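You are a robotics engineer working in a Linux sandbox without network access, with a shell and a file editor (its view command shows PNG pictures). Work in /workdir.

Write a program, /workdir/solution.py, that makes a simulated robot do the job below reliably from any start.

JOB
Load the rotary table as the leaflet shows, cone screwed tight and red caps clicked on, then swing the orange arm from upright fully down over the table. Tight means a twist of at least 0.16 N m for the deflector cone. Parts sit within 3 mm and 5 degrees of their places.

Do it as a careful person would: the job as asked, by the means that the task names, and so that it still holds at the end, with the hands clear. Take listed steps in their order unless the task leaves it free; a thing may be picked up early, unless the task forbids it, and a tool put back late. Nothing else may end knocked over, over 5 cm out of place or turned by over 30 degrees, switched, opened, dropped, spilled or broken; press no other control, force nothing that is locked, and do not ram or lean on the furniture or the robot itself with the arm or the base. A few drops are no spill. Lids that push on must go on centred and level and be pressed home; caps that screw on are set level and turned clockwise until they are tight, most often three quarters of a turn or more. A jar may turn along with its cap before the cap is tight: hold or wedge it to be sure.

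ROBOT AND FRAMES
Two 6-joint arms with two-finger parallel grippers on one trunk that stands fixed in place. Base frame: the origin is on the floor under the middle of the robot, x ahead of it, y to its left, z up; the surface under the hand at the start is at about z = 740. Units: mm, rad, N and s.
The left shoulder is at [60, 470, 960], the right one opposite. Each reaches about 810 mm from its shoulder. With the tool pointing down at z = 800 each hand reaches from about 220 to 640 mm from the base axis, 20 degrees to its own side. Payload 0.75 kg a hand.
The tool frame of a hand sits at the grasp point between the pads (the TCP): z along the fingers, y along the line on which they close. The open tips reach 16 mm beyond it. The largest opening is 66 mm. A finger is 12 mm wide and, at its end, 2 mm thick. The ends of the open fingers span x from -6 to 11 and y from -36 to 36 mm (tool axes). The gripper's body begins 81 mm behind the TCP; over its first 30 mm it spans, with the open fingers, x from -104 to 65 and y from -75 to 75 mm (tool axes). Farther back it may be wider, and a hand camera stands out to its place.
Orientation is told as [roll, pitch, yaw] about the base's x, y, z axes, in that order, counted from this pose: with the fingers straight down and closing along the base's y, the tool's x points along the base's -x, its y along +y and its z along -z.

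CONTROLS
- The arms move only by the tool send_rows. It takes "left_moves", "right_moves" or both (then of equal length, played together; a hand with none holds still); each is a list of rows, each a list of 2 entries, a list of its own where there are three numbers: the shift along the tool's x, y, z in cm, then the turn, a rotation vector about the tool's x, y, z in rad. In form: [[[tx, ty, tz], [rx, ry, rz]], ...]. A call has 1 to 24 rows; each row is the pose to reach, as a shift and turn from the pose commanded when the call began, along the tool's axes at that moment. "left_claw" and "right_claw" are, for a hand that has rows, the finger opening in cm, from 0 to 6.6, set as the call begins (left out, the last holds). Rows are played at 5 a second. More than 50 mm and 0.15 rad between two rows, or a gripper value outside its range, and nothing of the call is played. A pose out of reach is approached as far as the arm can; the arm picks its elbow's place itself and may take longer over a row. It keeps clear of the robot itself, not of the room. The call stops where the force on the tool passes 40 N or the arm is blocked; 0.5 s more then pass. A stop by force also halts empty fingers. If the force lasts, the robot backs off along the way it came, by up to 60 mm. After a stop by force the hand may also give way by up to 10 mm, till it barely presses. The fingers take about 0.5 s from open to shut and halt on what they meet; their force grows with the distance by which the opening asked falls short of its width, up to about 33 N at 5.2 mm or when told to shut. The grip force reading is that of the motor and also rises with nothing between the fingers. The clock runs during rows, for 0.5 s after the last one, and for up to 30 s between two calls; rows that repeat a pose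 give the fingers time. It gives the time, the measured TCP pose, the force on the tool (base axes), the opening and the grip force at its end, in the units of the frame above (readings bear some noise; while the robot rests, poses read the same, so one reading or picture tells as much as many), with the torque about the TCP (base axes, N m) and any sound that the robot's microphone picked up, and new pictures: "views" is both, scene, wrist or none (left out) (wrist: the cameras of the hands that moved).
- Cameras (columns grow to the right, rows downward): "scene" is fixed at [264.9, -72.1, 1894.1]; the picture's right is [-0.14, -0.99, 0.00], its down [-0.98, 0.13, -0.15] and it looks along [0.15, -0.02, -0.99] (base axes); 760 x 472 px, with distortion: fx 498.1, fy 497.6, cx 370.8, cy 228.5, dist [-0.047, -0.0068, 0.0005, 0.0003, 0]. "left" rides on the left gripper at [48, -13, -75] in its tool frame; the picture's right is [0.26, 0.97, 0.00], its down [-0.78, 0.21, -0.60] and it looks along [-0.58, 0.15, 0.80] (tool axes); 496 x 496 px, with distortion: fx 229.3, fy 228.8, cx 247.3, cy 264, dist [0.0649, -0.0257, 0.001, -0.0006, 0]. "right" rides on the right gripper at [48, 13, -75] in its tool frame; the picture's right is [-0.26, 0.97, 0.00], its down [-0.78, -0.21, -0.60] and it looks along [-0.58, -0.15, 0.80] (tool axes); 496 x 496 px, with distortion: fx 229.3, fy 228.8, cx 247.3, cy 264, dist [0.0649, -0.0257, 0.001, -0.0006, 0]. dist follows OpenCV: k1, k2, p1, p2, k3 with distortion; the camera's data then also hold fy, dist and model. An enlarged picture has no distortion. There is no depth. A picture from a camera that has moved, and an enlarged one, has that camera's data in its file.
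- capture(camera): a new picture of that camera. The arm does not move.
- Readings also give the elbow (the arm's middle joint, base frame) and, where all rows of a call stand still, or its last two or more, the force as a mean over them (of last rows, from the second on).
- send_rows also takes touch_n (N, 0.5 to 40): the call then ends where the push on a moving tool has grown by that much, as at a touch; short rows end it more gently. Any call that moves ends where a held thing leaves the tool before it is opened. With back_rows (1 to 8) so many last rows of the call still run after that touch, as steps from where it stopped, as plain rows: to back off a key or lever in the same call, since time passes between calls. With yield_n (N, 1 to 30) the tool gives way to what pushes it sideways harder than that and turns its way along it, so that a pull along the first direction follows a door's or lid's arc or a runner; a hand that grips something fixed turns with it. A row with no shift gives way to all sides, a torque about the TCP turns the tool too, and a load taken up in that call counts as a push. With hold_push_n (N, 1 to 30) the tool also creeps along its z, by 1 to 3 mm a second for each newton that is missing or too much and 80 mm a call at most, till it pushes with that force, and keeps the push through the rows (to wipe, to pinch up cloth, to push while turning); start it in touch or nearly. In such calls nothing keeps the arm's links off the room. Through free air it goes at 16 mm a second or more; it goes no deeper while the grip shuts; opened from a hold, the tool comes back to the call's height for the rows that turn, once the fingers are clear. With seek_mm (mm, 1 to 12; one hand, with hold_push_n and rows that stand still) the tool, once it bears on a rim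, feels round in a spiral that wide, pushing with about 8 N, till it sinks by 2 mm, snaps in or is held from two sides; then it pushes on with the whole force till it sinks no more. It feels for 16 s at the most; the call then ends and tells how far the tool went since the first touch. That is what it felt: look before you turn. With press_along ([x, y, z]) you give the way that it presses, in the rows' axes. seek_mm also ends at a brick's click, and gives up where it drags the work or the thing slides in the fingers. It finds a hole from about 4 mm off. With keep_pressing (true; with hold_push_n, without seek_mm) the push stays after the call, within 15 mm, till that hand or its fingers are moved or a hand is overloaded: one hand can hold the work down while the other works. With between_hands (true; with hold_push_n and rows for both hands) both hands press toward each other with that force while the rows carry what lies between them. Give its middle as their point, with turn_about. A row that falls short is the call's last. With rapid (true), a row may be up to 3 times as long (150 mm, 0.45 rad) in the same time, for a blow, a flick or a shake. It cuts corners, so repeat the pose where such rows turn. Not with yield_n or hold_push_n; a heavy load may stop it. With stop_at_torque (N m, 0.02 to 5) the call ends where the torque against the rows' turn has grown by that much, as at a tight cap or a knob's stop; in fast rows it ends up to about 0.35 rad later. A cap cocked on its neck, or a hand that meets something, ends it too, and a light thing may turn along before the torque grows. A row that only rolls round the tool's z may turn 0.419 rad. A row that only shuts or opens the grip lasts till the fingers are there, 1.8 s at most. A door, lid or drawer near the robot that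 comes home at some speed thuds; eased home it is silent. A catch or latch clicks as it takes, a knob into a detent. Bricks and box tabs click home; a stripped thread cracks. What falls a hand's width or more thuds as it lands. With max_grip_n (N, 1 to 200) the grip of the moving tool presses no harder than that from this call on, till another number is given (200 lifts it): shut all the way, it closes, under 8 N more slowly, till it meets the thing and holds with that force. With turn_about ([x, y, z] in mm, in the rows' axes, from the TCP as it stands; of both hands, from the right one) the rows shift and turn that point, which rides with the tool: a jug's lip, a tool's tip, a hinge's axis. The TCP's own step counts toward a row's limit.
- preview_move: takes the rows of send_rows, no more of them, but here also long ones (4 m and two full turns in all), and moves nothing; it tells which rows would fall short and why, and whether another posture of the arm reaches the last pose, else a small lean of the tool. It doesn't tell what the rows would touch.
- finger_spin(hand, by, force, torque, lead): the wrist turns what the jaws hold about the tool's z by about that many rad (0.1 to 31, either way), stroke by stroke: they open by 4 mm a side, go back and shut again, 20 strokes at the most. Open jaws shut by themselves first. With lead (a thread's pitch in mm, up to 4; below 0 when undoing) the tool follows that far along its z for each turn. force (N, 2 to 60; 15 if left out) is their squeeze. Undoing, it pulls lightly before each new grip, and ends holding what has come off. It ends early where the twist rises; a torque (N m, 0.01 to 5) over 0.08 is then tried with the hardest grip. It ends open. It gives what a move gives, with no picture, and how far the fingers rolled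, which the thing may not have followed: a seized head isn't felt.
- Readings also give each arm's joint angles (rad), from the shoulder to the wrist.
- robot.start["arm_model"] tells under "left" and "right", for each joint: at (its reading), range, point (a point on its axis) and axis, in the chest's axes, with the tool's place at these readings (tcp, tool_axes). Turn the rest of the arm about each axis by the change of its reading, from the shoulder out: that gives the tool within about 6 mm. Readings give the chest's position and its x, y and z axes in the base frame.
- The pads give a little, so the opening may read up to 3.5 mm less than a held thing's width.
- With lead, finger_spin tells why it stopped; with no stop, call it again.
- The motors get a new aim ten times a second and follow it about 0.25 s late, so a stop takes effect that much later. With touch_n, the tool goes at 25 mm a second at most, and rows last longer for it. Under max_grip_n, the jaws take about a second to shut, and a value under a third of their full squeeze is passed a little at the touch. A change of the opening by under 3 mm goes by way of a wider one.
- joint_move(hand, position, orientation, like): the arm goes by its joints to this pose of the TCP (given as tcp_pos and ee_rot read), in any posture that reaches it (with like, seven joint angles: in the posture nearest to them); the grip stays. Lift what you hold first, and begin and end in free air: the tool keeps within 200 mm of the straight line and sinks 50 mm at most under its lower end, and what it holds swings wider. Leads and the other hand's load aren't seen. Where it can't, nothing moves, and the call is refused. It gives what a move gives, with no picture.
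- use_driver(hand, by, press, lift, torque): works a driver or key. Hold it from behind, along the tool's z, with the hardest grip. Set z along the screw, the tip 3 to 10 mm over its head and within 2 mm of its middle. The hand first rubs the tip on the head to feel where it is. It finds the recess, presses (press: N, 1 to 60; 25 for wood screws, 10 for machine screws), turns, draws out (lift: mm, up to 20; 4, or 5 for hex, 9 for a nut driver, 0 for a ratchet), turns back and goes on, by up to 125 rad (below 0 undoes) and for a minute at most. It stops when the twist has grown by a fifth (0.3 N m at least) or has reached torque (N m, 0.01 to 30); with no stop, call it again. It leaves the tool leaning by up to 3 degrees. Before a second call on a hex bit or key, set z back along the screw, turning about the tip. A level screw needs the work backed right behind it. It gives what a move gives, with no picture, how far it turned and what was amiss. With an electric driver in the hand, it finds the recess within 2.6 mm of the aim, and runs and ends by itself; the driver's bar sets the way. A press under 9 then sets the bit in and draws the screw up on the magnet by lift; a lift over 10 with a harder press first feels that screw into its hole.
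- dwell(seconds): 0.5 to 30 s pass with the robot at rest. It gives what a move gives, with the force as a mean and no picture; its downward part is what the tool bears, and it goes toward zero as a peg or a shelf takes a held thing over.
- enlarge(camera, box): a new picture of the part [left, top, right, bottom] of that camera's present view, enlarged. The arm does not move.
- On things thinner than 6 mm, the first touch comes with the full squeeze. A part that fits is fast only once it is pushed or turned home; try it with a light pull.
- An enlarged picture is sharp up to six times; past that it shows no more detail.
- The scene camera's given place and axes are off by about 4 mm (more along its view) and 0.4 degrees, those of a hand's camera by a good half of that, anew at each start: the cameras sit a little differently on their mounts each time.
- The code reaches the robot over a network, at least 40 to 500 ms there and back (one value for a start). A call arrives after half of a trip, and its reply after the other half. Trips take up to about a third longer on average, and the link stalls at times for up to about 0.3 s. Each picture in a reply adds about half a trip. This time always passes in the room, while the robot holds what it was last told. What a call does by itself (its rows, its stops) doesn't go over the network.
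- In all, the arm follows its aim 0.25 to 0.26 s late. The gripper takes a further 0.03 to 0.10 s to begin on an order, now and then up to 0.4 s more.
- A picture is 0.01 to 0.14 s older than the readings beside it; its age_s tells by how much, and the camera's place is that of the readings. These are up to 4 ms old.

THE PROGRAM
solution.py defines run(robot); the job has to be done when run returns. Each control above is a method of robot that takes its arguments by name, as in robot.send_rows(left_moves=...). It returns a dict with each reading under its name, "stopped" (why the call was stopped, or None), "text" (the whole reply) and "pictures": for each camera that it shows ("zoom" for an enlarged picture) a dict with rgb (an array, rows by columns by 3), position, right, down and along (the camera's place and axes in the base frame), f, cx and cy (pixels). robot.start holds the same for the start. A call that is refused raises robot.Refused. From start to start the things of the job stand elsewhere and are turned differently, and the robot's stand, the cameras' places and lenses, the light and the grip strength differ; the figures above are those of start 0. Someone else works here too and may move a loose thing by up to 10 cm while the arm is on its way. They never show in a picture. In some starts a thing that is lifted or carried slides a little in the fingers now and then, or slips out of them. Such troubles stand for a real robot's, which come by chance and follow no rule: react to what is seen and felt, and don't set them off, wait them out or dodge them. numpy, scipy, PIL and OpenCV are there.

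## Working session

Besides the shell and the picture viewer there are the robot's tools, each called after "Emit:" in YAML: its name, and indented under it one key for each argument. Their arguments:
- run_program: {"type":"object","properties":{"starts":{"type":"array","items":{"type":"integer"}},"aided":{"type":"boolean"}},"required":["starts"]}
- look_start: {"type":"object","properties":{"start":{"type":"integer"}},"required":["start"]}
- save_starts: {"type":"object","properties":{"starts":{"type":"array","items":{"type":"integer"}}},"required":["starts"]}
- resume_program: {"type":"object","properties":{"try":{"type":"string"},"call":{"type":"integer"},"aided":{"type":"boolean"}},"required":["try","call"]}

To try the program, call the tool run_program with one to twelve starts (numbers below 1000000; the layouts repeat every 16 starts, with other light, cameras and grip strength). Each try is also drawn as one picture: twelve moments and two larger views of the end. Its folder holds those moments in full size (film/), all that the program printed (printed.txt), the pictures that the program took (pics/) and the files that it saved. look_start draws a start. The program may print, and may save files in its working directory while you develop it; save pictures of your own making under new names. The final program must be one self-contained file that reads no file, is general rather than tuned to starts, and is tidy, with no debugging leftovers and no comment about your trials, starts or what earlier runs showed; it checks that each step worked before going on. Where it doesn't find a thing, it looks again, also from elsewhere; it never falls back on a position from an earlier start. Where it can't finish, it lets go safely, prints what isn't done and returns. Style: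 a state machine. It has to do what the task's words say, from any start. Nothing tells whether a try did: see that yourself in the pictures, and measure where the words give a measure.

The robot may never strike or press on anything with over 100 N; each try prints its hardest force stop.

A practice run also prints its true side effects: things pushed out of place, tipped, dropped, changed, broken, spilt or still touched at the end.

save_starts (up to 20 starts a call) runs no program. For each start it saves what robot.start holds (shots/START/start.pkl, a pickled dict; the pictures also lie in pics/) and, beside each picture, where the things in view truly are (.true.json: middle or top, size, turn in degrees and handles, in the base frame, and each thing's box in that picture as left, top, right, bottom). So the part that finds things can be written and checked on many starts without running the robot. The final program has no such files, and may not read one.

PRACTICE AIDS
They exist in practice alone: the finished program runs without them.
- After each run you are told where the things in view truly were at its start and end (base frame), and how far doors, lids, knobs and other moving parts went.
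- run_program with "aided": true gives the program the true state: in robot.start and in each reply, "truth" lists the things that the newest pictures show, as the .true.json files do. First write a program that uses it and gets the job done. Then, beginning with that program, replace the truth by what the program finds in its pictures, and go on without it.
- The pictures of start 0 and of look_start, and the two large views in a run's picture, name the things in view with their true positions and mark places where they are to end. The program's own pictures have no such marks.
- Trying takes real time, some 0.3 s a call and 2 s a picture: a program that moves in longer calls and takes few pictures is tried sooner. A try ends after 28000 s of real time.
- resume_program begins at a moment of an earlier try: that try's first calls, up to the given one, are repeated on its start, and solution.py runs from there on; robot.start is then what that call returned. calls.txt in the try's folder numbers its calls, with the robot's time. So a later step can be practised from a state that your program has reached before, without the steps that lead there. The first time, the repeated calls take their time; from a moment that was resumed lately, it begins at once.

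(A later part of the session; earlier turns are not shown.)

```bash
cd /workdir && cat src/80_handling.py src/65_looking.py src/55_route.py
```

```text
# ---------------------------------------------------------------- handling parts

PAD_GIVE = 1.2  # by how much the opening reads less than the width of what is held
AIMS = np.array([(x, y, 0) for x, y in product(np.arange(-3.5, 3.6, 0.5), repeat=2)])


def aligned(tool, old, new, point=(0, 0, 0)):
    """The tool pose that stands to a part at new as it stood to it at old, turned no more than it must be."""
    turn = turn_between(old[:3, 2], new[:3, 2])
    return pose(turn @ tool[:3, :3], apply(new, point) + turn @ (tool[:3, 3] - apply(old, point)))


def holds(arm, width):
    return abs(arm.width + PAD_GIVE - width) < 3.0


def close_on(arm, tool, away, width, force=200.0, slack=1.8):
    """Brings the open fingers in to a tool pose and shuts them on what should be of that width."""
    arm.come_to(shifted(tool, away), shifted(tool, 0.5 * away), point=PINCH, slack=np.array([slack, slack, 6.0]))
    arm.come_to(tool, point=PINCH, slack=slack, speed=45.0)
    note("at", apply(arm.tool(), PINCH) - apply(tool, PINCH))
    if (apply(arm.tool(), PINCH) - apply(tool, PINCH)) @ unit(away) > 4.5:
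        raise Trouble("the fingers met something on the way in")
    arm.grip(force)
    if not holds(arm, width):
        raise Trouble(f"the fingers shut to {arm.width:.0f} mm, not on the {width:.0f} mm expected")


def best_aim(misses):
    """Where, from the middle of a slot as it was seen, the way in is most likely to be found after these misses."""
    def chance(spots):
        return np.exp(-(np.linalg.norm(AIMS[:, None] - np.reshape(spots, (-1, 3)), axis=-1) / 1.9) ** 4)

    belief = np.exp(-(AIMS ** 2).sum(1) / 3) * np.prod(1 - 0.7 * chance(misses), axis=1)
    return AIMS[np.argmax(chance(AIMS) @ belief)]


def insert(arm, slot, tool, held, misses):
    """Touches down lightly with a held part until it finds the way into its slot, and presses it home. True if it got there."""
    def off():
        note("off", (arm.tool() @ held)[:3, 3] - foot, arm.read("force"), arm.width)
        return (arm.tool() @ held)[:3, 3] - foot

    foot, arm.link.heard = (tool @ held)[:3, 3], ""
    for _ in range(3):
        mouth = shifted(tool, best_aim(misses) + slot.entry * UP)
        arm.come_to(shifted(mouth, 10 * UP), shifted(mouth, 3.5 * UP), point=held[:3, 3], slack=np.array([1.3, 1.3, 9.0]))
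        note("halt", (arm.tool() @ held)[:3, 3] - foot, best_aim(misses))
        arm.move(shifted(mouth, -5 * UP), speed=22.0, push=(-1.5 * UP, foot), rest=1)
        there = off()
        if there[2] < slot.entry - 3:
            break
        misses.append(there * [1, 1, 0])
    if there[2] >= slot.entry - 3 or np.linalg.norm(there[:2]) > 5:
        return False
    arm.move(shifted(tool, 0.7 * there * [1, 1, 0]), speed=40.0)
    for force in slot.push + np.array([0, 4, 8, 14]):
        arm.press(force, foot)
        if off()[2] < 1.5 and (slot.shape is not CAP or "snap" in arm.link.heard):
            return True
    return False


def set_down(arm, tool, held):
    arm.move(shifted(tool, 8 * UP), speed=60.0)
    arm.move(shifted(tool, -1.5 * UP), speed=25.0, push=(-1.5 * UP, (tool @ held)[:3, 3]), rest=1)


# ---------------------------------------------------------------- screwing the cone on

SCREW_GRIP = Grip(CONE, 9.0, 0.0, -PINCH[0])
SCREW_OPENING = 48.0
STROKE = 2.6  # the wrist turns from this far to one side to as far to the other
PITCH = 1.25
FIRM_TWIST = 0.3  # what the wrist must read, its own friction included, for the cone to be tight for sure


def wound_back(arm, table, height):
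    """The tool pose, with the wrist turned back, at which to grip the cone when its foot is at a height; or None."""
    for spin in SPINS[::8]:
        q = arm.joints(table @ pose(None, height * UP) @ spin @ inverse(SCREW_GRIP.held))
        if q is not None:
            return arm.tool(np.r_[q[:5], -STROKE])
    return None


def stroke(arm):
    """Turns the gripped cone clockwise, in small steps once it resists. True if it is tight before the wrist has to go back."""
    wary, firm = 0, 0
    for _ in range(60):
        left = STROKE - arm.q[5]
        if firm == 2 or left < (0.1 if not wary else -0.25):
            break
        stopped = arm.roll(0.045, 0.025) if wary else arm.roll(min(left, 2.7), 0.12, stop_at_torque=0.12)
        if stopped and "torque" not in stopped:
            raise Trouble(stopped)
        twist = arm.read("wrist_torque")[2]
        note("twist", arm.q[5], twist, bool(stopped), arm.tool()[:3, 3], arm.read("force"))
        wary = 3 if stopped or twist > 0.16 else max(wary - 1, 0)
        firm = firm + 1 if twist >= FIRM_TWIST else 0
    return firm == 2


def tighten(arm, table, height):
    """Screws the cone down, stroke by stroke, from a height. The hand starts and ends open."""
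    for rise in [PICK_RISE] + [6.0] * 6:
        close_on(arm, wound_back(arm, table, height), rise * UP, SCREW_GRIP.width, 22.0, 1.2)
        arm.press(2.0, table[:3, 3])
        tight = stroke(arm)
        height = max(height - PITCH * STROKE / np.pi, HUB_TOP)
        arm.let_go(SCREW_OPENING)
        if tight:
            return
        arm.roll(-STROKE - arm.q[5], 0.4)
    raise Trouble("the cone does not get tight")


# ---------------------------------------------------------------- swinging the lever

LEVER_OPENING = 50.0
LEVER_DOWN = np.radians(87.0)
LEVER_AIM = np.radians(93.0)  # a little past its stop


def on_handle(world, angle, spin, lean):
    """The tool pose that pinches the handle; the handle can pivot between the fingers, which changes the lean."""
    return world.lever(angle) @ spin @ pose(hand_axes(0.0, lean), 178 * UP) @ pose(None, -PINCH * [1, 1, 0.5])


def plan_swing(arm, world, start):
    """The best way to take the lever down from an angle, as (cost, tool poses); or None."""
    angles = np.linspace(start, LEVER_AIM, 13)
    fixed = world.obstacles("lever").points
    rooms = [Obstacles([fixed, apply(world.lever(angle), BAR_CLOUD)], DISC_Z) for angle in angles]

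    def cost(k, spin, lean):
        tool = on_handle(world, angles[k], spin, lean)
        away = -60 * tool[:3, 2] * (k in (0, 12))
        effort = max(strain(arm.joints(tool)), strain(arm.joints(shifted(tool, away))))
        room = room_along(arm, rooms[k], tool, away, LEVER_OPENING if away.any() else 22.0) if effort < np.inf else 0
        return effort + max(12 - room, 0) / 2 + 2 * abs(tool[2, 2] + 0.45) if room >= LEAST_ROOM else np.inf

    choices = []
    for spin in SPINS:
        first, last = ([(cost(k, spin, lean), lean) for lean in np.arange(-2.0, 2.1, 0.2)] for k in (0, 12))
        choices += [(a + b + abs(end - begin) + 4 * abs(spin[1, 0]), spin, begin, end)
                    for (a, begin), (b, end) in product(first, last) if a + b < np.inf and abs(end - begin) < 1.7]
    for total, spin, begin, end in sorted(choices, key=lambda choice: choice[0])[:60]:
        leans = np.linspace(begin, end, 13)
        tools = [on_handle(world, angle, spin, lean) for angle, lean in zip(angles, leans)]
        if (all(cost(k, spin, leans[k]) < np.inf for k in range(1, 12))
                and np.abs(np.diff([arm.joints(tool) for tool in tools], axis=0)).max() < 0.5):
            return total, tools
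    return None


def lever_outline(eye):
    nozzle = pose(about_y(-np.pi / 2), [0, 0, 140])
    bar = [line([x, y, 25], [x, y, 154], 3.0, weight=0.5) for x, y in product((-11.5, 11.5), repeat=2)
           if (eye[0] * x > 130) != (eye[1] * y > 130)]
    return Edges.join([HANDLE.outline(eye), NOZZLE.outline(apply(inverse(nozzle), eye)).moved(nozzle)] + bar)


def lever_angle(view, world):
    """How far down the lever is in a picture, or None where it does not show."""
    def score(angle):
        return support(view, lever_outline, world.lever(angle), 1.0, view.fingers) or 0.0

    rough = max(np.radians(np.arange(-3, 94, 0.5)), key=score)
    fit = fit_edges(view, lever_outline, inverse(view.eye) @ world.lever(rough), [0.7, 0.7, 0.7, 0.003, 0.03, 0.003],
                    (6, 4, 3, 2, 2), view.fingers)
    bar = (inverse(world.table) @ view.eye @ fit.placed)[:3, 2]
    note("lever", view, fit, np.degrees([rough, np.arctan2(-bar[0], bar[2])]), score(rough))
    return np.arctan2(-bar[0], bar[2]) if fit.share > 0.25 else None
# ---------------------------------------------------------------- close looks from the hand

CLOSE_SCORE = 0.2


def spread_out(points, span):
    return (points[:, None] + circle(span, 0, 4)).reshape(-1, 3)


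def turned_about(placed, turn, point):
    return pose(rot(turn), point) @ pose(None, -point) @ placed


def in_the_way(view, hulls, points):
    """The fingers and those of the hulls that hide any of the points, in the camera's axes."""
    return view.fingers + [hull.moved(inverse(view.eye)) for hull in hulls if hull.hides(view.eye[:3, 3], points).any()]


def best_fit(view, shape, starts, span, sigma, hulls, axes=None):
    """Slides a part round each start, level or with axes across the picture, and refines the best places."""
    plane = np.eye(3)[:2] if axes is None else view.eye[:3, :2].T
    hits = [hit for start in starts for hit in slide(view, shape.outline, start, span, 0.8, hulls, 2, plane)]
    fits = [refine(view, shape, placed, sigma, hulls, 1.6, axes) for _, placed in sorted(hits, key=lambda hit: -hit[0])[:4]]
    return max(fits, key=lambda part: part.score, default=Part(shape, starts[0]))


def locate(arm, world, part, span=14.0):
    """Looks for a resting part near where it is thought to be, then also higher up and askew. The part as seen, or None."""
    shape, region = part.shape, spread_out(part.cloud[::3], span)
    view = arm.look(region, 5.0)
    view = view if shape.colour == "red" else world.unexplained(view, part)
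    hulls = in_the_way(view, world.knobs + world.bulk + world.solids(part), region)
    upright = abs(part.placed[2, 2]) > 0.99
    starts = [turned_about(part.placed, turn * UP, part.middle) for turn in (shape.phases if upright else (0, -0.15, 0.15))]
    seen = best_fit(view, shape, starts, span, at_rest(part.placed, 1.5, 0.02), hulls)
    note("locate", view, part, seen, hulls)
    if seen.score < 1.3 * CLOSE_SCORE:
        starts = [shifted(turned_about(start, turn, part.middle), rise * UP)
                  for start in starts[::2] for turn in [np.zeros(3), *circle(0.25, 0, 6)] for rise in (0, 10, 24)]
        askew = best_fit(view, shape, starts, span + 6, at_rest(part.placed, 5.0, 0.12), hulls)
        note("askew", view, part, askew, hulls)
        seen = askew if askew.score > 1.2 * seen.score else seen
    return seen if seen.score > CLOSE_SCORE and (shape.colour != "red" or has_colour(view, shape, seen.placed, hulls)) else None


def pinched(shape, held):
    """A part's pose in the tool frame once the fingers have squeezed it square between them."""
    axis = unit(held[:3, 2] * [1, 0, 1])
    return pose(turn_between(held[:3, 2], axis) @ held[:3, :3], apply(held, shape.middle) * [1, 0, 1] - shape.height / 2 * axis)


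def in_hand(view, shape, held):
    """The pose in the tool frame of a part that was held so but may have slid since, or None."""
    sigma, axes, best = [3, 1, 3, 0.02, 0.12, 0.02], view.tool[:3, :3], None
    axes = np.c_[np.cross(axes[:, 1], axes @ held[:3, 2]), axes[:, 1], axes @ held[:3, 2]]
    for span, pitches in ((4, [0]), (12, np.linspace(-0.6, 0.6, 9))):
        starts = [view.tool @ turned_about(held, [0, pitch, 0], PINCH) @ pose(about_z(phase))
                  for pitch in pitches for phase in shape.phases]
        seen = best_fit(view, shape, starts, span, sigma[:5] + [0.2], view.fingers, rot(rotvec(axes)))
        note("in hand", view, Part(shape, view.tool @ held), seen, view.fingers)
        best = seen if best is None or seen.score > 1.1 * best.score else best
        if best.score > 1.5 * CLOSE_SCORE:
            break
    return inverse(view.tool) @ best.placed if best.score > 0.7 * CLOSE_SCORE else None


def table_offset(view, world, slot, part):
    """How far from its place the hand sees the rotary table round a slot; part is the one that is at or over it."""
    eye, guide = view.eye[:3, 3], slot.guide
    twins = [other for other in world.parts if gap(other.placed, guide.placed)[0] < 3]
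    rings = RINGS.moved(world.table)
    rings = rings.only(~np.any([knob.hides(eye, rings.points, 0.8) for knob in world.knobs], axis=0))
    edges = Edges.join([rings, guide.shape.outline(apply(inverse(guide.placed), eye)).moved(guide.placed)])
    hulls = in_the_way(view, world.bulk + world.solids(*twins) + part.solids, edges.points)
    edges = edges.moved(inverse(slot.placed))
    scale = view.focal[0] / np.linalg.norm(eye - slot.placed[:3, 3])
    fit = fit_edges(view, lambda eye: edges, inverse(view.eye) @ slot.placed, [1.5, 1.5, 1.0, 0.004, 0.004, 0.004],
                    np.maximum(scale * np.array([2.4, 1.6, 1.0, 0.6, 0.5]), 1.5), hulls)
    offset = (view.eye @ fit.placed)[:3, 3] - slot.placed[:3, 3]
    note("offset", view, edges, fit, hulls, offset)
    return offset if fit.share > 0.3 and fit.count > 25 and np.linalg.norm(offset) < 4 else np.zeros(3)


def on_slot(arm, world, part, slot):
    """Looks at a part that should sit in a slot. The part as seen there, seated or stuck higher up, or None."""
    shape, there = part.shape, Part(part.shape, slot.placed)
    region = np.vstack([spread_out(there.cloud[::3], 8.0), apply(slot.guide.placed, circle(34))])
    view = arm.look(region, 5.0)
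    offset = table_offset(view, world, slot, there)
    below = [other for other in world.parts if gap(other.placed, slot.guide.placed)[0] < 3 and other.top < there.top]
    knobs = [knob for knob in world.knobs if shape is not CONE]
    hulls = in_the_way(view, knobs + world.bulk + world.solids(part, *below), there.cloud)
    starts = [shifted(slot.placed, offset + rise * UP) @ pose(about_z(phase))
              for rise in np.arange(-3, slot.entry + 3, 1.5) for phase in shape.phases]
    starts.sort(key=lambda placed: -(support(view, shape.outline, placed, 1.0, hulls) or 0))
    seen = max((refine(view, shape, placed, [0.4, 0.4, 2, 0.015, 0.015, 0.2], hulls, 1.2) for placed in starts[:3]),
               key=lambda part: part.score)
    note("on slot", view, Part(shape, shifted(slot.placed, offset)), seen, hulls)
    seen.placed = shifted(seen.placed, -offset)
    return seen if seen.score > CLOSE_SCORE else None
# ---------------------------------------------------------------- routes through free air

PARK = {side: solve_joints(side, pose(hand_axes(-1.5 * s), [30, 230 * s, 1100])) for side, s in (("left", 1), ("right", -1))}
DRAWN_IN = np.array([0.0, 0.25, 1.5, 0.0, 1.3, 0.0])  # a posture in which the arm can swing past everything
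LEVERAGE = np.array([650.0, 650.0, 450.0, 200.0, 250.0, 110.0])  # how far a joint moves the hand, in mm per rad


class Air:
    """The free space for an arm on its way between two postures; near them it may be as tight as they are."""

    def __init__(self, arm, obstacles, opening, load, ends, margin):
        self.arm, self.obstacles, self.opening, self.load, self.margin = arm, obstacles, opening, load, margin
        self.ends = [(arm.tool(q), self.room(q)) for q in ends]

    def room(self, q):
        return min(self.obstacles.clearance(self.arm.side, self.arm.tool(q), self.opening, self.load),
                   self.obstacles.arm_clearance(self.arm.side, q + self.arm.calibration[:6]))

    def spare(self, q):
        tool = self.arm.tool(q)
        return self.room(q) - min([self.margin] + [tight - 1.5 + self.margin / 120 * gap(tool, end)[0] for end, tight in self.ends])

    def reach(self, a, b):
        """The share of the straight way between two postures that is free."""
        length, free, share = np.abs(b - a) @ LEVERAGE + 1e-6, 0.0, 0.0
        while free < 1 and (spare := self.spare(a + share * (b - a))) >= 0:
            free, share = share, min(share + max(2 * spare, 10.0) / length, 1.0)
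        return free

    def is_free(self, nodes):
        return all(q is not None for q in nodes) and all(self.reach(a, b) == 1 for a, b in zip(nodes, nodes[1:]))


def raised(arm, q, level, pull):
    """The posture with the hand at least at that level and nearer to the shoulder by at least pull."""
    tool = arm.tool(q)
    inward = unit((SHOULDER[arm.side] - tool[:3, 3]) * [1, 1, 0])
    postures = (arm.joints(shifted(tool, max(level - tool[2, 3], 0) * UP + (pull + more) * inward), q) for more in (0, 15, 40, 80))
    return next((found for found in postures if found is not None), None)


def plain_route(air, start, goal):
    """Up, in, across, out and down, as low and short as is free."""
    near = gap(air.arm.tool(start), air.arm.tool(goal))[0] < 60
    for level, pull in ((0 if near else 860, 0), (890, 0), (900, 80), (950, 0), (950, 170), (1040, 220)):
        nodes = [start] + [raised(air.arm, q, level, p) for q, p in ((start, 0), (start, pull), (goal, pull), (goal, 0))] + [goal]
        if air.is_free(nodes):
            return nodes
    return None


def winding_route(air, start, goal):
    """Grows branching ways from both ends, towards the drawn-in posture, until they meet; then cuts corners."""
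    random = np.random.default_rng(0)
    trees = [[[start]], [[goal]]]

    def grow(tree, target):
        way = min(tree, key=lambda way: np.abs(way[-1] - target) @ LEVERAGE)
        share = air.reach(way[-1], target)
        if share > 0:
            tree.append(way + [way[-1] + (1 if share == 1 else 0.7 * share) * (target - way[-1])])
        return share

    for turn in range(600):
        own, other = trees[turn % 2], trees[1 - turn % 2]
        end = own[random.integers(len(own))][-1]
        hub = DRAWN_IN + end * [1, 0, 0, 0, 0, 1] + random.normal(0, 0.3, 6)
        target = end + random.uniform() ** 2 * (hub - end) + random.normal(0, 1, 6) * random.choice([8, 25, 60]) / LEVERAGE
        if grow(own, np.clip(target, JOINT_LOW + 0.03, JOINT_HIGH - 0.03)) > 0 and grow(other, own[-1][-1]) == 1:
            nodes = trees[0][-1] + trees[1][-1][-2::-1]
            short = [0]
            while short[-1] < len(nodes) - 1:
                here = short[-1]
                short.append(next(k for k in range(len(nodes) - 1, here, -1) if k == here + 1 or air.is_free([nodes[here], nodes[k]])))
            return [nodes[k] for k in short]
    return None


def plan_route(arm, obstacles, goal, opening, load=None, start=None, margin=16.0):
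    """Postures that lead to the goal, and the speed that the room allows at each; or None."""
    start = arm.q if start is None else start
    for planner, share in ((plain_route, 1.0), (winding_route, 1.0), (winding_route, 0.5)):
        air = Air(arm, obstacles, opening, load, (start, goal), margin * share)
        nodes = planner(air, start, goal)
        if nodes:
            path = [q for a, b in zip(nodes, nodes[1:]) for q in np.linspace(a, b, int(np.abs(b - a) @ LEVERAGE / 60) + 2)[1:]]
            return path, np.clip([9 * air.room(q) for q in path], 60, 240)
    return None


def travel(arm, obstacles, goal, opening, load=None, margin=16.0):
    """Takes an arm to a posture through free air. An empty hand opens as told on the way."""
    arm.anchor()
    route = plan_route(arm, obstacles, goal, opening if load else max(opening, arm.width), load, margin=margin)
    if route is None:
        raise Trouble(f"the {arm.side} arm finds no free way")
    arm.fly(*route, None if load else opening)
```

```bash
cd /workdir && cat src/30_things.py src/35_parts.py src/40_room.py src/45_world.py
```

```text
# ---------------------------------------------------------------- the things that stay where they are

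BENCH_Z = 740.0


def box_cloud(x, y, z, step=7.0):
    """Points on the sides and top of a box."""
    ticks = [np.linspace(a, b, int(np.ceil((b - a) / step)) + 1) for a, b in (x, y, z)]
    grid = np.stack(np.meshgrid(*ticks), -1).reshape(-1, 3)
    return grid[np.isin(grid[:, 0], x) | np.isin(grid[:, 1], y) | (grid[:, 2] == z[1])]


def drum_cloud(radius, low, high, step=4.0):
    count = max(8, int(2 * np.pi * radius / step))
    wall = [circle(radius, z, count) for z in np.linspace(low, high, int(np.ceil((high - low) / 8)) + 1)]
    lid = [circle(r, high, max(1, int(2 * np.pi * r / 12))) for r in np.arange(0, radius - 4, 12.0)]
    return np.vstack(wall + lid)


def frame(corners, step, **look):
    corners = np.asarray(corners, float)
    return Edges.join([line(a, b, step, unit((a + b) / 2 - corners.mean(0)), **look)
                       for a, b in zip(corners, np.roll(corners, -1, 0))])


def rectangle(x, y, z, step, **look):
    return frame([(x, y, z), (-x, y, z), (-x, -y, z), (x, -y, z)], step, **look)


# The rotary table's frame sits on top of the disc, in the middle, with x towards the orange arm's post.
DISC_Z = BENCH_Z + 48.0
DISC_RADIUS = 110.0
SOCKETS = circle(78.0, 0.0, 6, np.pi / 6)
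RING_COLOUR = ["blue", "yellow"] * 3
RING_RADII = {"blue": (26.1, 29.15), "yellow": (16.5, 20.1)}
SOCKET_TOP = 18.0
HUB_TOP = 12.0
THREAD_TOP = 15.2
STUD_TOP = 22.0
HINGE = np.array([140.0, 0.0, 120.0])
RINGS = Edges.join([rim(radius, 0.0, 3.0, sense=sense, layer=colour).moved(pose(None, place))
                    for place, colour in zip(SOCKETS, RING_COLOUR)
                    for radius, sense in zip(RING_RADII[colour], (1, -1))])
PLATE, PLATE_TOP = (114.5, 124.5), -36.0
BOLTS = np.array([(x, y, PLATE_TOP) for x in (-104, 104) for y in (-114, 114)])
TABLE_KNOBS = ([drum(12.0, 0.0, SOCKET_TOP).moved(pose(None, place)) for place in SOCKETS] + [drum(14.0, 0.0, HUB_TOP)]
               + [drum(6.5, 0.0, 7.0).moved(pose(None, place)) for place in BOLTS])
TABLE_BULK = [Hull(np.vstack([circle(DISC_RADIUS, z, 32) for z in (-20, -1.5)])), box((121, 162), (-23, 23), (-40, 138)),
              box((128, 152), (-12, 12), (138, 317))]
TABLE_STROKES = ([rectangle(*PLATE, z, 4.0).points for z in (-48, PLATE_TOP)]
                 + [rectangle(27, 40, z, 4.0).points + [141, 0, 0] for z in (-48, PLATE_TOP)]
                 + [circle(DISC_RADIUS, 0, 150)]
                 + [circle(radius, 0, 60) + place for place, colour in zip(SOCKETS, RING_COLOUR) for radius in RING_RADII[colour]])
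TABLE_CLOUD = np.vstack([rectangle(PLATE[0] - k, PLATE[1] - k, PLATE_TOP, 3.0 + k / 2).points for k in (0, 6)]
                        + [drum_cloud(DISC_RADIUS, -22, 0, 5.0), box_cloud((114, 168), (-40, 40), (PLATE_TOP, PLATE_TOP), 4.0),
                           box_cloud((121.5, 160.5), (-22, 22), (PLATE_TOP, 139), 5.0), box_cloud((132, 148), (-30, 30), (112, 128)),
                           drum_cloud(14, 6, HUB_TOP), drum_cloud(4, 16, STUD_TOP)]
                        + [drum_cloud(12, 10, SOCKET_TOP) + place for place in SOCKETS]
                        + [drum_cloud(6.5, 7, 7) + place for place in BOLTS])
# The orange arm, the lever for short, with its nozzle and hose; its frame sits on the hinge with z up the bar.
BAR_CLOUD = np.vstack([box_cloud((-12, 12), (-12, 12), (0, 157)), box_cloud((-44, -12), (-8, 8), (132, 148)),
                       box_cloud((12, 42), (-4, 4), (40, 148), 10.0)])
LEVER_CLOUD = np.vstack([BAR_CLOUD, drum_cloud(11, 157, 197)])


class Fixture:
    """A tray, rack or stand. half is half its length and width, floor the height at which parts lie on it."""

    def __init__(self, name, edges, cloud, half, floor, knobs=(), bulk=()):
        self.name, self.edges, self.cloud, self.half, self.floor = name, edges, cloud, half, floor
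        self.knobs, self.bulk = knobs, bulk
        self.strokes = [] if bulk else [rectangle(half[0] - k, half[1] - k, z, 4.0).points for k, z in ((0, 0), (1.5, 9))]

    def outline(self, eye):
        return self.edges


def tray(name, x, y):
    edges = Edges.join([rectangle(x - inset, y - inset, 10, 5.0, sense=sense) for inset, sense in ((0.2, -1), (2.8, 1))])
    return Fixture(name, edges, np.vstack([rectangle(x - k, y - k, 11, 2.5).points for k in (0, 3)]), (x, y), 4.0)


def rack():
    places = [pose(None, [x, y, 0]) for x in (-26, 26) for y in (-52, 0, 52)]
    edges = Edges.join([rectangle(54, 80, 8, 5.0)] + [rim(9, 26, 5.0).moved(t) for t in places])
    cloud = np.vstack([rectangle(54, 80, 8, 3.0).points] + [apply(t, drum_cloud(9, 16, 26)) for t in places])
    return Fixture("rack", edges, cloud, (54, 80), 8.0, [drum(9, 8, 26).moved(t) for t in places])


def leaflet():
    corners = np.array([(0, 210, 1), (140, 210, 270), (140, -210, 270), (0, -210, 1)], float)
    cloud = np.vstack([line(a, a * [1, -1, 1], 8.0).points for a in np.linspace(corners[0], corners[1], 26)])
    return Fixture("leaflet", frame(corners, 6.0), cloud, (0, 0), 0.0,
                   bulk=[Hull(np.vstack([corners, [(200, 210, 0), (200, -210, 0)]]))])


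FIXTURES = [leaflet(), tray("blue tray", 85, 130), rack(), tray("steel tray", 65, 105)]
# ---------------------------------------------------------------- the loose parts
# A part's frame sits in the middle of its foot, with z up its axis.


class Turned:
    """A part that is round about its axis, made of convex pieces given as (radius, height) corners."""

    phases = (0.0,)

    def __init__(self, name, pieces, rims, colour="steel", tilts=(0,), pinches=()):
        """tilts are the angles of the axis at which it can rest, pinches the heights at which to hold it."""
        self.name, self.pieces, self.rims, self.colour = name, pieces, rims, colour
        self.tilts, self.pinches = np.radians(tilts), pinches
        self.look = {"steel": {}, "dark": {"sense": 1}, "red": {"layer": "red", "sense": -1}}[colour]
        self.solids = [Hull(np.vstack([circle(r, z, 24) for r, z in piece])) for piece in pieces]
        self.profile = np.vstack(pieces)
        self.radius, self.height = self.profile.max(0)
        self.middle = np.array([0, 0, self.height / 2])
        self.hull = Hull(np.vstack([circle(r * 1.03, z) for r, z in self.profile]))
        skin = np.vstack([(0, 0), self.profile, (0, self.height)])
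        self.cloud = np.vstack([circle(r, z, max(6, int(r * 1.4))) for a, b in zip(skin, skin[1:])
                                for r, z in np.linspace(a, b, int(np.linalg.norm(b - a) / 6) + 1, endpoint=False) if r > 0])

    def radius_at(self, height):
        return np.interp(height, self.profile[:, 1], self.profile[:, 0])

    def resting(self, tilt, heading, spot):
        """Its pose when it rests on a spot, with its middle above that."""
        axes = about_z(heading) @ about_y(tilt)
        lowest = (self.profile @ [-np.sin(tilt), np.cos(tilt)]).min()
        return pose(axes, spot - (axes @ self.middle) * [1, 1, 0] - lowest * UP)

    def squared(self, placed):
        """The same pose, turned about the part's axis so that its y axis is level."""
        across = np.cross(UP, placed[:3, 2])
        if np.linalg.norm(across) < 0.3:
            return placed
        return pose(np.c_[np.cross(unit(across), placed[:3, 2]), unit(across), placed[:3, 2]], placed[:3, 3])

    def postures(self, tilt):
        """The headings worth telling apart at a tilt."""
        if abs(np.sin(tilt)) < 0.1:
            return self.phases
        return np.linspace(0, 2 * np.pi, int(self.height * 0.4) + 12, endpoint=False)

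    def outline(self, eye, step=1.0):
        """The edges seen from the eye: the rims, and the sides where they turn away."""
        edges = [rim(r, z, step, weight=weight) for r, z, weight in self.rims]
        bearing, distance = np.arctan2(eye[1], eye[0]), max(np.hypot(eye[0], eye[1]), 1e-6)
        for piece in self.pieces:
            for (r0, z0), (r1, z1) in zip(piece, piece[1:]):
                cosine = (r0 + (eye[2] - z0) * (r1 - r0) / max(z1 - z0, 1e-6)) / distance
                if z1 - z0 > 3 and abs(cosine) < 1:
                    for angle in bearing + np.arccos(cosine) * np.array([-1, 1]):
                        out = np.array([np.cos(angle), np.sin(angle), 0])
                        edges.append(line(r0 * out + z0 * UP, r1 * out + z1 * UP, step, out, **self.look))
        edges = Edges.join(edges)
        return edges.only(~np.any([solid.hides(eye, edges.points, -0.25) for solid in self.solids], axis=0))


class Gear(Turned):
    """A spur gear of module 2."""

    BORE, THICKNESS = 6.3, 16.0

    def __init__(self, name, teeth):
        tip = teeth + 2.0
        super().__init__(name, [[(tip, 0), (tip, self.THICKNESS)]], [], tilts=(0, 90), pinches=(9, 12))
        self.phases = np.arange(4) * np.pi / 2 / teeth
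        flank = np.array([(teeth - 2.5, 1.72), (teeth - 0.8, 1.7), (teeth + 0.6, 1.33), (tip, 0.68)])
        corners = np.vstack([flank * [1, -1], flank[::-1]])
        tooth = np.c_[np.sqrt(corners[:, 0] ** 2 - corners[:, 1] ** 2), corners[:, 1], np.zeros(8)]
        turns = [pose(about_z(2 * np.pi * k / teeth)) for k in range(teeth)]
        face = Edges.join([line(a, b, 2.0, weight=0.6) for a, b in zip(tooth, tooth[1:])])
        ridge = Edges.join([line(p, p + self.THICKNESS * UP, 4.0, weight=0.5) for p in tooth[3:5]]
                           + [line(a, b, 2.0, weight=0.5) for a, b in zip(tooth[2:5], tooth[3:6])])
        self.face = Edges.join([face.moved(t) for t in turns]).moved(pose(None, self.THICKNESS * UP))
        self.ridges = Edges.join([ridge.moved(t) for t in turns])

    def outline(self, eye, step=1.0):
        if eye[2] < self.THICKNESS / 2:
            flip = pose(DOWN * [-1, -1, 1], self.THICKNESS * UP)
            return self.outline(apply(flip, eye) + 1e-6 * UP, step).moved(flip)
        flat = (eye - self.ridges.points) * [1, 1, 0]
        facing = (unit(flat) * unit(self.ridges.points * [1, 1, 0])).sum(1) > 0.3
        facing &= np.linalg.norm(flat, axis=1) > 0.15 * eye[2]
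        return Edges.join([self.face, self.ridges.only(facing), rim(self.BORE + 1, self.THICKNESS, step),
                           rim(self.BORE, self.THICKNESS - 1, step)])


ARBOR = Turned("arbor", [[(4.1, 0), (4.95, 0.8), (4.95, 17)], [(11, 17), (11, 25)], [(6, 25), (6, 55.8), (4.8, 57)]],
               [(4.95, 0.8, 1), (11, 17, 1), (11, 25, 1), (6, 25, 0.5), (6, 55.8, 1), (4.8, 57, 1)],
               "steel", (0, 99.2), (39, 48))
CAP = Turned("cap", [[(10.5, 0), (10.5, 18.2), (8.7, 20)]],
             [(6.5, 0, 1), (10.5, 0, 1), (10.5, 15.1, 0.5), (10.5, 18.2, 1), (8.7, 20, 1)], "red", (0, 90, 180), (10, 14))
CONE = Turned("cone", [[(18, 0), (18, 16)], [(17, 16.3), (1.8, 34)]], [(18, 0, 1), (17, 16.3, 1), (1.8, 34, 1)],
              "dark", (0, 90, 131.6), (9, 12))
SMALL_GEAR, LARGE_GEAR = Gear("small gear", 14), Gear("large gear", 24)
SOCKET = Turned("socket", [[(12, 0), (12, SOCKET_TOP)]], [(12, 0, 1), (12, SOCKET_TOP, 1), (6.3, SOCKET_TOP, 1)], "dark")
HUB = Turned("hub", [[(14, 0), (14, HUB_TOP)], [(3.3, HUB_TOP), (3.3, STUD_TOP)]], [(14, 0, 1), (14, HUB_TOP, 1), (3.3, STUD_TOP, 1)])
HANDLE = Turned("handle", [[(11, 157), (11, 195), (9, 197)]], [(11, 157, 1), (11, 195, 1), (9, 197, 1)], "dark")
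NOZZLE = Turned("nozzle", [[(9.5, 12), (9.5, 28)], [(6.5, 28), (6.5, 44)]], [(9.5, 28, 1), (6.5, 44, 1)])
NEEDED = {CONE: 1, ARBOR: 6, SMALL_GEAR: 3, LARGE_GEAR: 3, CAP: 6}
# ---------------------------------------------------------------- the hand's body


def finger_hull(*sections):
    return Hull([(x, y, z) for z, xs, ys in sections for x in xs for y in ys])


# One finger, with y counted outward from where its pad is.
FINGER = [finger_hull((16.8, (-3, 8.5), (0, 2.5)), (-10, (-11, 15), (1, 14.5)), (-52, (-28, 29), (4, 27))),
          finger_hull((-52, (-28, 29), (4, 27)), (-62, (-26, 27), (4, 31)), (-77, (-22, 22), (4, 31)))]
# The rail, the motor, the wrist, and the unused camera on its bracket.
BODY = [Hull([(x, s * y, z) for s in (1, -1) for x, y, z in (
            (-21, 76, -76), (21, 76, -76), (-31, 15, -76), (-21, 76, -99), (21, 76, -99), (-40, 12, -99), (33, 18, -99))]),
        box((-42, 17), (-24, 24), (-142, -99)), drum(37, -235, -142),
        Hull([(x, y, z) for y in (-24, 24) for x, z in ((-103, -95), (-115, -121), (-74, -139), (-36, -139), (-60, -110))])]
BODY_MARGIN = 2.0  # the hand's body keeps this much more distance than its fingers
FOREARM_RADIUS = 42.0
# What each hand must keep out of: the robot's platform, its own arm's foot and the other arm where it is parked.
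ROBOT = {side: [box((-250, 180), (-602, 602), (600, 835)), drum(85, 835, 1020).moved(pose(None, SHOULDER[side] * [1, 1, 0])),
                box((-250, 170), (-100 * s, -602 * s), (835, 1500))] for side, s in (("left", 1), ("right", -1))}


def nominal_mount(side):
    """The pose of a hand's camera in its tool frame."""
    s = 1 if side == "left" else -1
    axes = np.array([[0.2557 * s, 0.9668, 0], [-0.776, 0.205 * s, -0.5965], [-0.5765, 0.1526 * s, 0.8027]])
    return pose(rot(rotvec(axes.T)), [47.7, -12.7 * s, -74.6])


HAND = {side: BODY + [box((-9.5, 9.5), (-9.5, 9.5), (-19, 0)).moved(nominal_mount(side))] for side in SHOULDER}
HAND_CORNERS = {side: np.vstack([hull.corners for hull in hulls]) for side, hulls in HAND.items()}


def finger_hulls(opening):
    """Both fingers' hulls in the tool frame."""
    sides = [pose(np.diag([1.0, s, 1.0]), [0, s * opening / 2, 0]) for s in (1, -1)]
    return [hull.moved(t) for t in sides for hull in FINGER]


class Obstacles:
    """Points on the things that a hand must keep clear of; the robot counts too, and all below the floor."""

    def __init__(self, clouds, floor):
        self.points = np.vstack(clouds)
        self.tree = cKDTree(self.points)
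        self.floor = floor

    def near(self, centre, radius):
        offsets = self.points - centre
        return self.points[np.einsum("ij,ij->i", offsets, offsets) < radius ** 2]

    def clearance(self, side, tool, opening, load=None):
        """The hand's distance from the nearest obstacle, up to 40 mm; the more they overlap, the further below 0.

        The fingertips may go down to the floor. load is the hull of a carried thing, in the tool frame.
        """
        corners = apply(tool, HAND_CORNERS[side])
        fingers = FINGER[0].corners + [0, opening / 2, 0]
        fingers = apply(tool, np.vstack([fingers, fingers * [1, -1, 1]] + ([load.corners] if load else [])))
        room = min(40.0, corners[:, 2].min() - self.floor - BODY_MARGIN, 5 + 4 * (fingers[:, 2].min() - self.floor),
                   *(hull.distance(np.vstack([corners, fingers])).min() - 12 for hull in ROBOT[side]))
        points = apply(inverse(tool), self.near(apply(tool, [0, 0, -90]), 180))
        front, back = points[points[:, 2] > -100], points[points[:, 2] < -30]
        folded = np.c_[front[:, 0], np.abs(front[:, 1]) - opening / 2, front[:, 2]]
        gaps = np.concatenate([[room], *(hull.distance(folded) for hull in FINGER), load.distance(front) if load else [],
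                               *(hull.distance(back) - BODY_MARGIN for hull in HAND[side])])
        return gaps.min() if gaps.min() > 0 else -np.linalg.norm(gaps[gaps < 0])

    def arm_clearance(self, side, q):
        _, joints, _ = chain(side, q)
        spine = np.linspace(joints[2], joints[3], 12)
        return min(self.tree.query(spine, distance_upper_bound=120)[0].min(), 120) - FOREARM_RADIUS
# ---------------------------------------------------------------- what is where


class Part:
    """A part with its pose in the world; slot is its place on the rotary table once it is there."""

    def __init__(self, shape, placed, score=0.0):
        self.shape, self.placed, self.score = shape, placed, score
        self.slot = None

    @property
    def middle(self):
        return apply(self.placed, self.shape.middle)

    @property
    def cloud(self):
        return apply(self.placed, self.shape.cloud)

    @property
    def hull(self):
        return self.shape.hull.moved(self.placed)

    @property
    def solids(self):
        return [solid.moved(self.placed) for solid in self.shape.solids]

    @property
    def top(self):
        return self.placed[2, 3] + self.shape.height

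    @property
    def tilt(self):
        return np.arccos(np.clip(self.placed[2, 2], -1, 1))


class Slot:
    """A place for a part. On the rotary table, guide is what it goes into or onto, and entry the height
    above the place at which it begins to do so. push is the force that seats it."""

    def __init__(self, shape, placed, guide=None, entry=0.0, push=2.0, cost=0.0):
        self.shape, self.placed, self.guide, self.entry, self.push, self.cost = shape, placed, guide, entry, push, cost


def job_steps(table):
    """The places on the rotary table, step by step as in the leaflet."""
    def ring(shapes, z, guides, push):
        return [Slot(shape, table @ pose(None, place + z * UP), guide, guide.top - DISC_Z - z, push)
                for shape, place, guide in zip(shapes, SOCKETS, guides)]

    sockets, arbors = ([Part(shape, table @ pose(None, place + z * UP)) for place in SOCKETS] for shape, z in ((SOCKET, 0), (ARBOR, 1)))
    gears = [LARGE_GEAR if colour == "blue" else SMALL_GEAR for colour in RING_COLOUR]
    return [[Slot(CONE, table @ pose(None, THREAD_TOP * UP), Part(HUB, table), STUD_TOP - THREAD_TOP, 3.0)],
            ring([ARBOR] * 6, 1.0, sockets, 5.0), ring(gears, 26.0, arbors, 4.0), ring([CAP] * 6, 43.0, arbors, 14.0)]


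class World:
    """The rotary table, the fixtures round it and the parts."""

    def __init__(self, table):
        self.table = table
        self.steps = job_steps(table)
        self.fixtures = []
        self.parts = []
        self.border = None  # a prism round all that stood on the bench at first
        self.refuted = []  # what seemed a part from afar and was none from close by
        self.clouds = {"table": apply(table, TABLE_CLOUD), "lever": apply(self.lever(0.0), LEVER_CLOUD)}
        self.knobs = [hull.moved(table) for hull in TABLE_KNOBS]
        self.bulk = [hull.moved(table) for hull in TABLE_BULK]
        self.strokes = [apply(table, points) for points in TABLE_STROKES]

    def lever(self, angle):
        """The lever's pose when it is swung down by an angle."""
        return self.table @ pose(about_y(-angle), HINGE)

    def add_fixture(self, fixture, placed):
        self.fixtures.append((fixture, placed))
        self.clouds[fixture.name] = apply(placed, fixture.cloud)
        self.knobs += [hull.moved(placed) for hull in fixture.knobs]
        self.bulk += [hull.moved(placed) for hull in fixture.bulk]
        self.strokes += [apply(placed, points) for points in fixture.strokes]

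    def mark_border(self):
        points = self.obstacles().points
        points = points[points[:, 2] < BENCH_Z + 15] * [1, 1, 0]
        self.border = Hull(np.vstack([points + 500 * UP, points - 500 * UP]))

    def unexplained(self, view, *without):
        """The picture with all that is known blotted out."""
        return view.blotted([hull.corners for hull in self.knobs + self.solids(*without)], self.strokes)

    def solids(self, *without):
        return [solid for part in self.parts if part not in without for solid in part.solids]

    def obstacles(self, *without, floor=BENCH_Z):
        return Obstacles([cloud for name, cloud in self.clouds.items() if name not in without]
                         + [part.cloud for part in self.parts if part not in without], floor)

    def around(self, part, placed):
        """The obstacles for a hand that takes or leaves a part at a pose."""
        lowest = apply(placed, part.shape.cloud)[:, 2].min()
        floor = self.floor(apply(placed, part.shape.middle))
        return self.obstacles(part, floor=lowest if lowest < floor + 6 else floor)

    def floor(self, point):
        """The height of the surface at a point."""
        local = apply(inverse(self.table), point)[:2]
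        if np.linalg.norm(local) < DISC_RADIUS:
            return DISC_Z
        if (np.abs(local) < PLATE).all():
            return DISC_Z + PLATE_TOP
        for fixture, placed in self.fixtures:
            if (np.abs(apply(inverse(placed), point)[:2]) < fixture.half).all():
                return BENCH_Z + fixture.floor
        return BENCH_Z

    def is_bare(self, point, eye):
        """Whether the bench itself lies open at a point, as seen from the eye."""
        return self.floor(point) == BENCH_Z and not any(hull.hides(eye, point[None])[0] for hull in self.bulk[len(TABLE_BULK):])

    def has_room_for(self, part):
        """Whether a part could be there: clear of all sockets, or standing in one."""
        return all(knob.distance(part.cloud).min() > -1.5 or np.linalg.norm((knob.corners.mean(0) - part.middle)[:2]) < 3
                   for knob in self.knobs)

    def replace(self, old, new):
        self.parts[self.parts.index(old)] = new

    def loose(self, shape=None):
        return [part for part in self.parts if part.slot is None and shape in (None, part.shape)]

    def steps_done(self):
        filled = {part.slot for part in self.parts}
        return next((k for k, step in enumerate(self.steps) if not filled.issuperset(step)), len(self.steps))

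    def open_slots(self):
        """The empty places of the first step that is not done yet."""
        filled = {part.slot for part in self.parts}
        return [slot for step in self.steps[self.steps_done():][:1] for slot in step if slot not in filled]

    def missing(self):
        """The shapes of which fewer are known than the job needs."""
        return [shape for shape, count in NEEDED.items() if sum(part.shape is shape for part in self.parts) < count]
```

```bash
cd /workdir && cat dev/t31.py dev/plan.py dev/t24.py; cat dev/build.py; ls shots/0 shots/9
```

```text
from plan import *
for s,L in eval(sys.argv[1]).items():
    w,arms=mkworld(s); P=Planner(w,arms)
    for xy in L:
        p=min(w.parts,key=lambda p:np.linalg.norm(p.middle[:2]-w.table[:2,3]-xy))
        print(s,p.shape.name,p.middle-w.table[:3,3])
        grips=[Grip(ARBOR,51,l) for l in np.arange(-1.2,1.3,.2)]
        for a in arms:
          for seed in range(2 if a.side=='right' else 1):
            t=time.time(); r=best_push(a,w,p,grips,np.random.default_rng(seed))
            if r: print('  push',a.side,'merit %.1f'%r.merit,r.shift,desc(r.grip),a.joints(r.tools[1]),'axis',(r.tools[1]@r.grip.held)[:3,2],'room',[round(w.obstacles(p).clearance(a.side,T,12,ARBOR.hull.moved(r.grip.held)),1) for T in r.tools],'%.0fs'%(time.time()-t))
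            else: print('  none',a.side,'%.0fs'%(time.time()-t))
        w.parts.remove(p)
from det import *
S={s.name:s for s in NEEDED}
class FL: pass
def mkworld(s):
    table,eye=pickle.load(open(glob.glob(f'/workdir/runs/01[23]_start{s}')[0]+'/bench.pkl','rb')); w=fixtures(s,table,None,None)
    w.parts=[Part(S[n],T,sc) for n,T,sc in pickle.load(open(f'/workdir/dev/cache/parts{s}.pkl','rb'))]
    if s==14: w.parts.append(Part(SMALL_GEAR,table@pose(None,[205,-25,-48]),.5))
    w.mark_border(); link=FL(); link.readings=pickle.load(open('/workdir/shots/0/start.pkl','rb'))
    arms=[Arm(link,x) for x in ('right','left')]; arms[0].sightings=[1]
    return w,arms
def desc(g): return 'l%.2f'%np.arctan2(*(-g.held[[0,2],2]*[1,1])) 
if __name__=='__main__':
  for s in map(int,sys.argv[1:]):
    w,arms=mkworld(s); P=Planner(w,arms); out=[]; t0=time.time(); worst=0; at={a.side:PARK[a.side] for a in arms}
    for n in range(40):
        if not w.open_slots(): break
        t=time.time(); m=P.next_move(); worst=max(worst,time.time()-t)
        if m is None: out.append('STUCK %s'%[(p.shape.name,p.middle-w.table[:3,3]) for p in w.loose() if p.shape in [x.shape for x in w.open_slots()]]); break
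        a=m.arm; a.sightings=[1]; direct=m.slot in w.open_slots(); fl=''
        for b in arms:
            if b is not a and at[b.side] is not PARK[b.side]:
                if plan_route(b,w.obstacles(floor=760),PARK[b.side],40,start=at[b.side]) is None: fl+='!park'
                at[b.side]=PARK[b.side]
        if plan_route(a,w.obstacles(floor=760),m.pick.hover,m.pick.opening,start=at[a.side]) is None: fl+='!to'
        pl=P.best_place(a,m.part,m.grip.held,m.grip.width,[m.slot])[2]
        if plan_route(a,w.obstacles(m.part,floor=760),pl.hover,m.grip.width,m.part.shape.hull.moved(m.grip.held),start=m.pick.hover) is None: fl+='!carry'
        at[a.side]=pl.hover
        out.append('%s%s%s:%.1f%s%s'%(a.side[0].upper() if a.side=='left' else '',m.part.shape.name[:2],'' if direct else '~%s'%(m.slot.placed[:2,3]-w.table[:2,3]).round(),m.cost,(desc(m.grip) if m.cost>4 else '')+('' if m.grip in GRIPS[m.part.shape] else 'T%.1f'%m.pick.room),fl))
        w.parts.remove(m.part); w.parts.append(Part(m.part.shape,m.slot.placed)); w.parts[-1].slot=m.slot if direct else None
    print(s,w.table[:2,3].round(),'t %.0f worst %.1f'%(time.time()-t0,worst),' '.join(out),flush=True)
from plan import *
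for s,L in eval(sys.argv[1]).items():
    w,arms=mkworld(s); P=Planner(w,arms)
    for xy in L:
        p=min(w.parts,key=lambda p:np.linalg.norm(p.middle[:2]-w.table[:2,3]-xy))
        print(s,p.shape.name,p.middle-w.table[:3,3],'urgent',P.is_urgent(p),'can take now',P.can_take(p,w))
        ob=w.around(p,p.placed)
        for a in arms:
          for seed in range(2 if a.side=='right' else 1):
            t=time.time(); r=tight_pick(a,ob,p,np.random.default_rng(seed))
            if r:
                H=inverse(r[1].tool)@p.placed; roll=np.arcsin(H[1,2])
                print('  tight',a.side,'room %.1f merit %.1f'%(r[1].room,-r[1].cost),a.joints(r[1].tool),'bite %.1f roll %.2f'%(bite(p.shape,r[0].held,roll),roll),'pinch',apply(inverse(H),PINCH),'open %.0f sweep %.1f'%(r[1].opening,apply(H,p.shape.middle)[1]),r[1].away,'%.0fs'%(time.time()-t))
            else: print('  none',a.side,'%.0fs'%(time.time()-t))
"""python3 dev/build.py [dev|final]: writes solution.py from the source parts."""
import sys,glob,re,ast
mode=sys.argv[1]
src='\n\n'.join(open(f).read().strip('\n')+'\n' for f in sorted(glob.glob('/workdir/src/*.py')))
if mode=='final':
    tree=ast.parse(src); lines=src.split('\n'); drop=set()
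    for n in ast.walk(tree):
        if isinstance(n,ast.Expr) and isinstance(n.value,ast.Call) and getattr(n.value.func,'id','')=='note': drop|=set(range(n.lineno-1,n.end_lineno))
    src='\n'.join(l for i,l in enumerate(lines) if i not in drop); ast.parse(src); assert 'note(' not in src
else:
    src+='\n\nimport sys; sys.path.insert(0,"/workdir/dev")\nexec(open("/workdir/dev/hooks.py").read())\n'
    if len(sys.argv)>2: src+=open(sys.argv[2]).read()
open('/workdir/solution.py','w').write(src); print(len(src.split('\n')),'lines')
shots/0:
pics
start.pkl

shots/9:
pics
start.pkl
```

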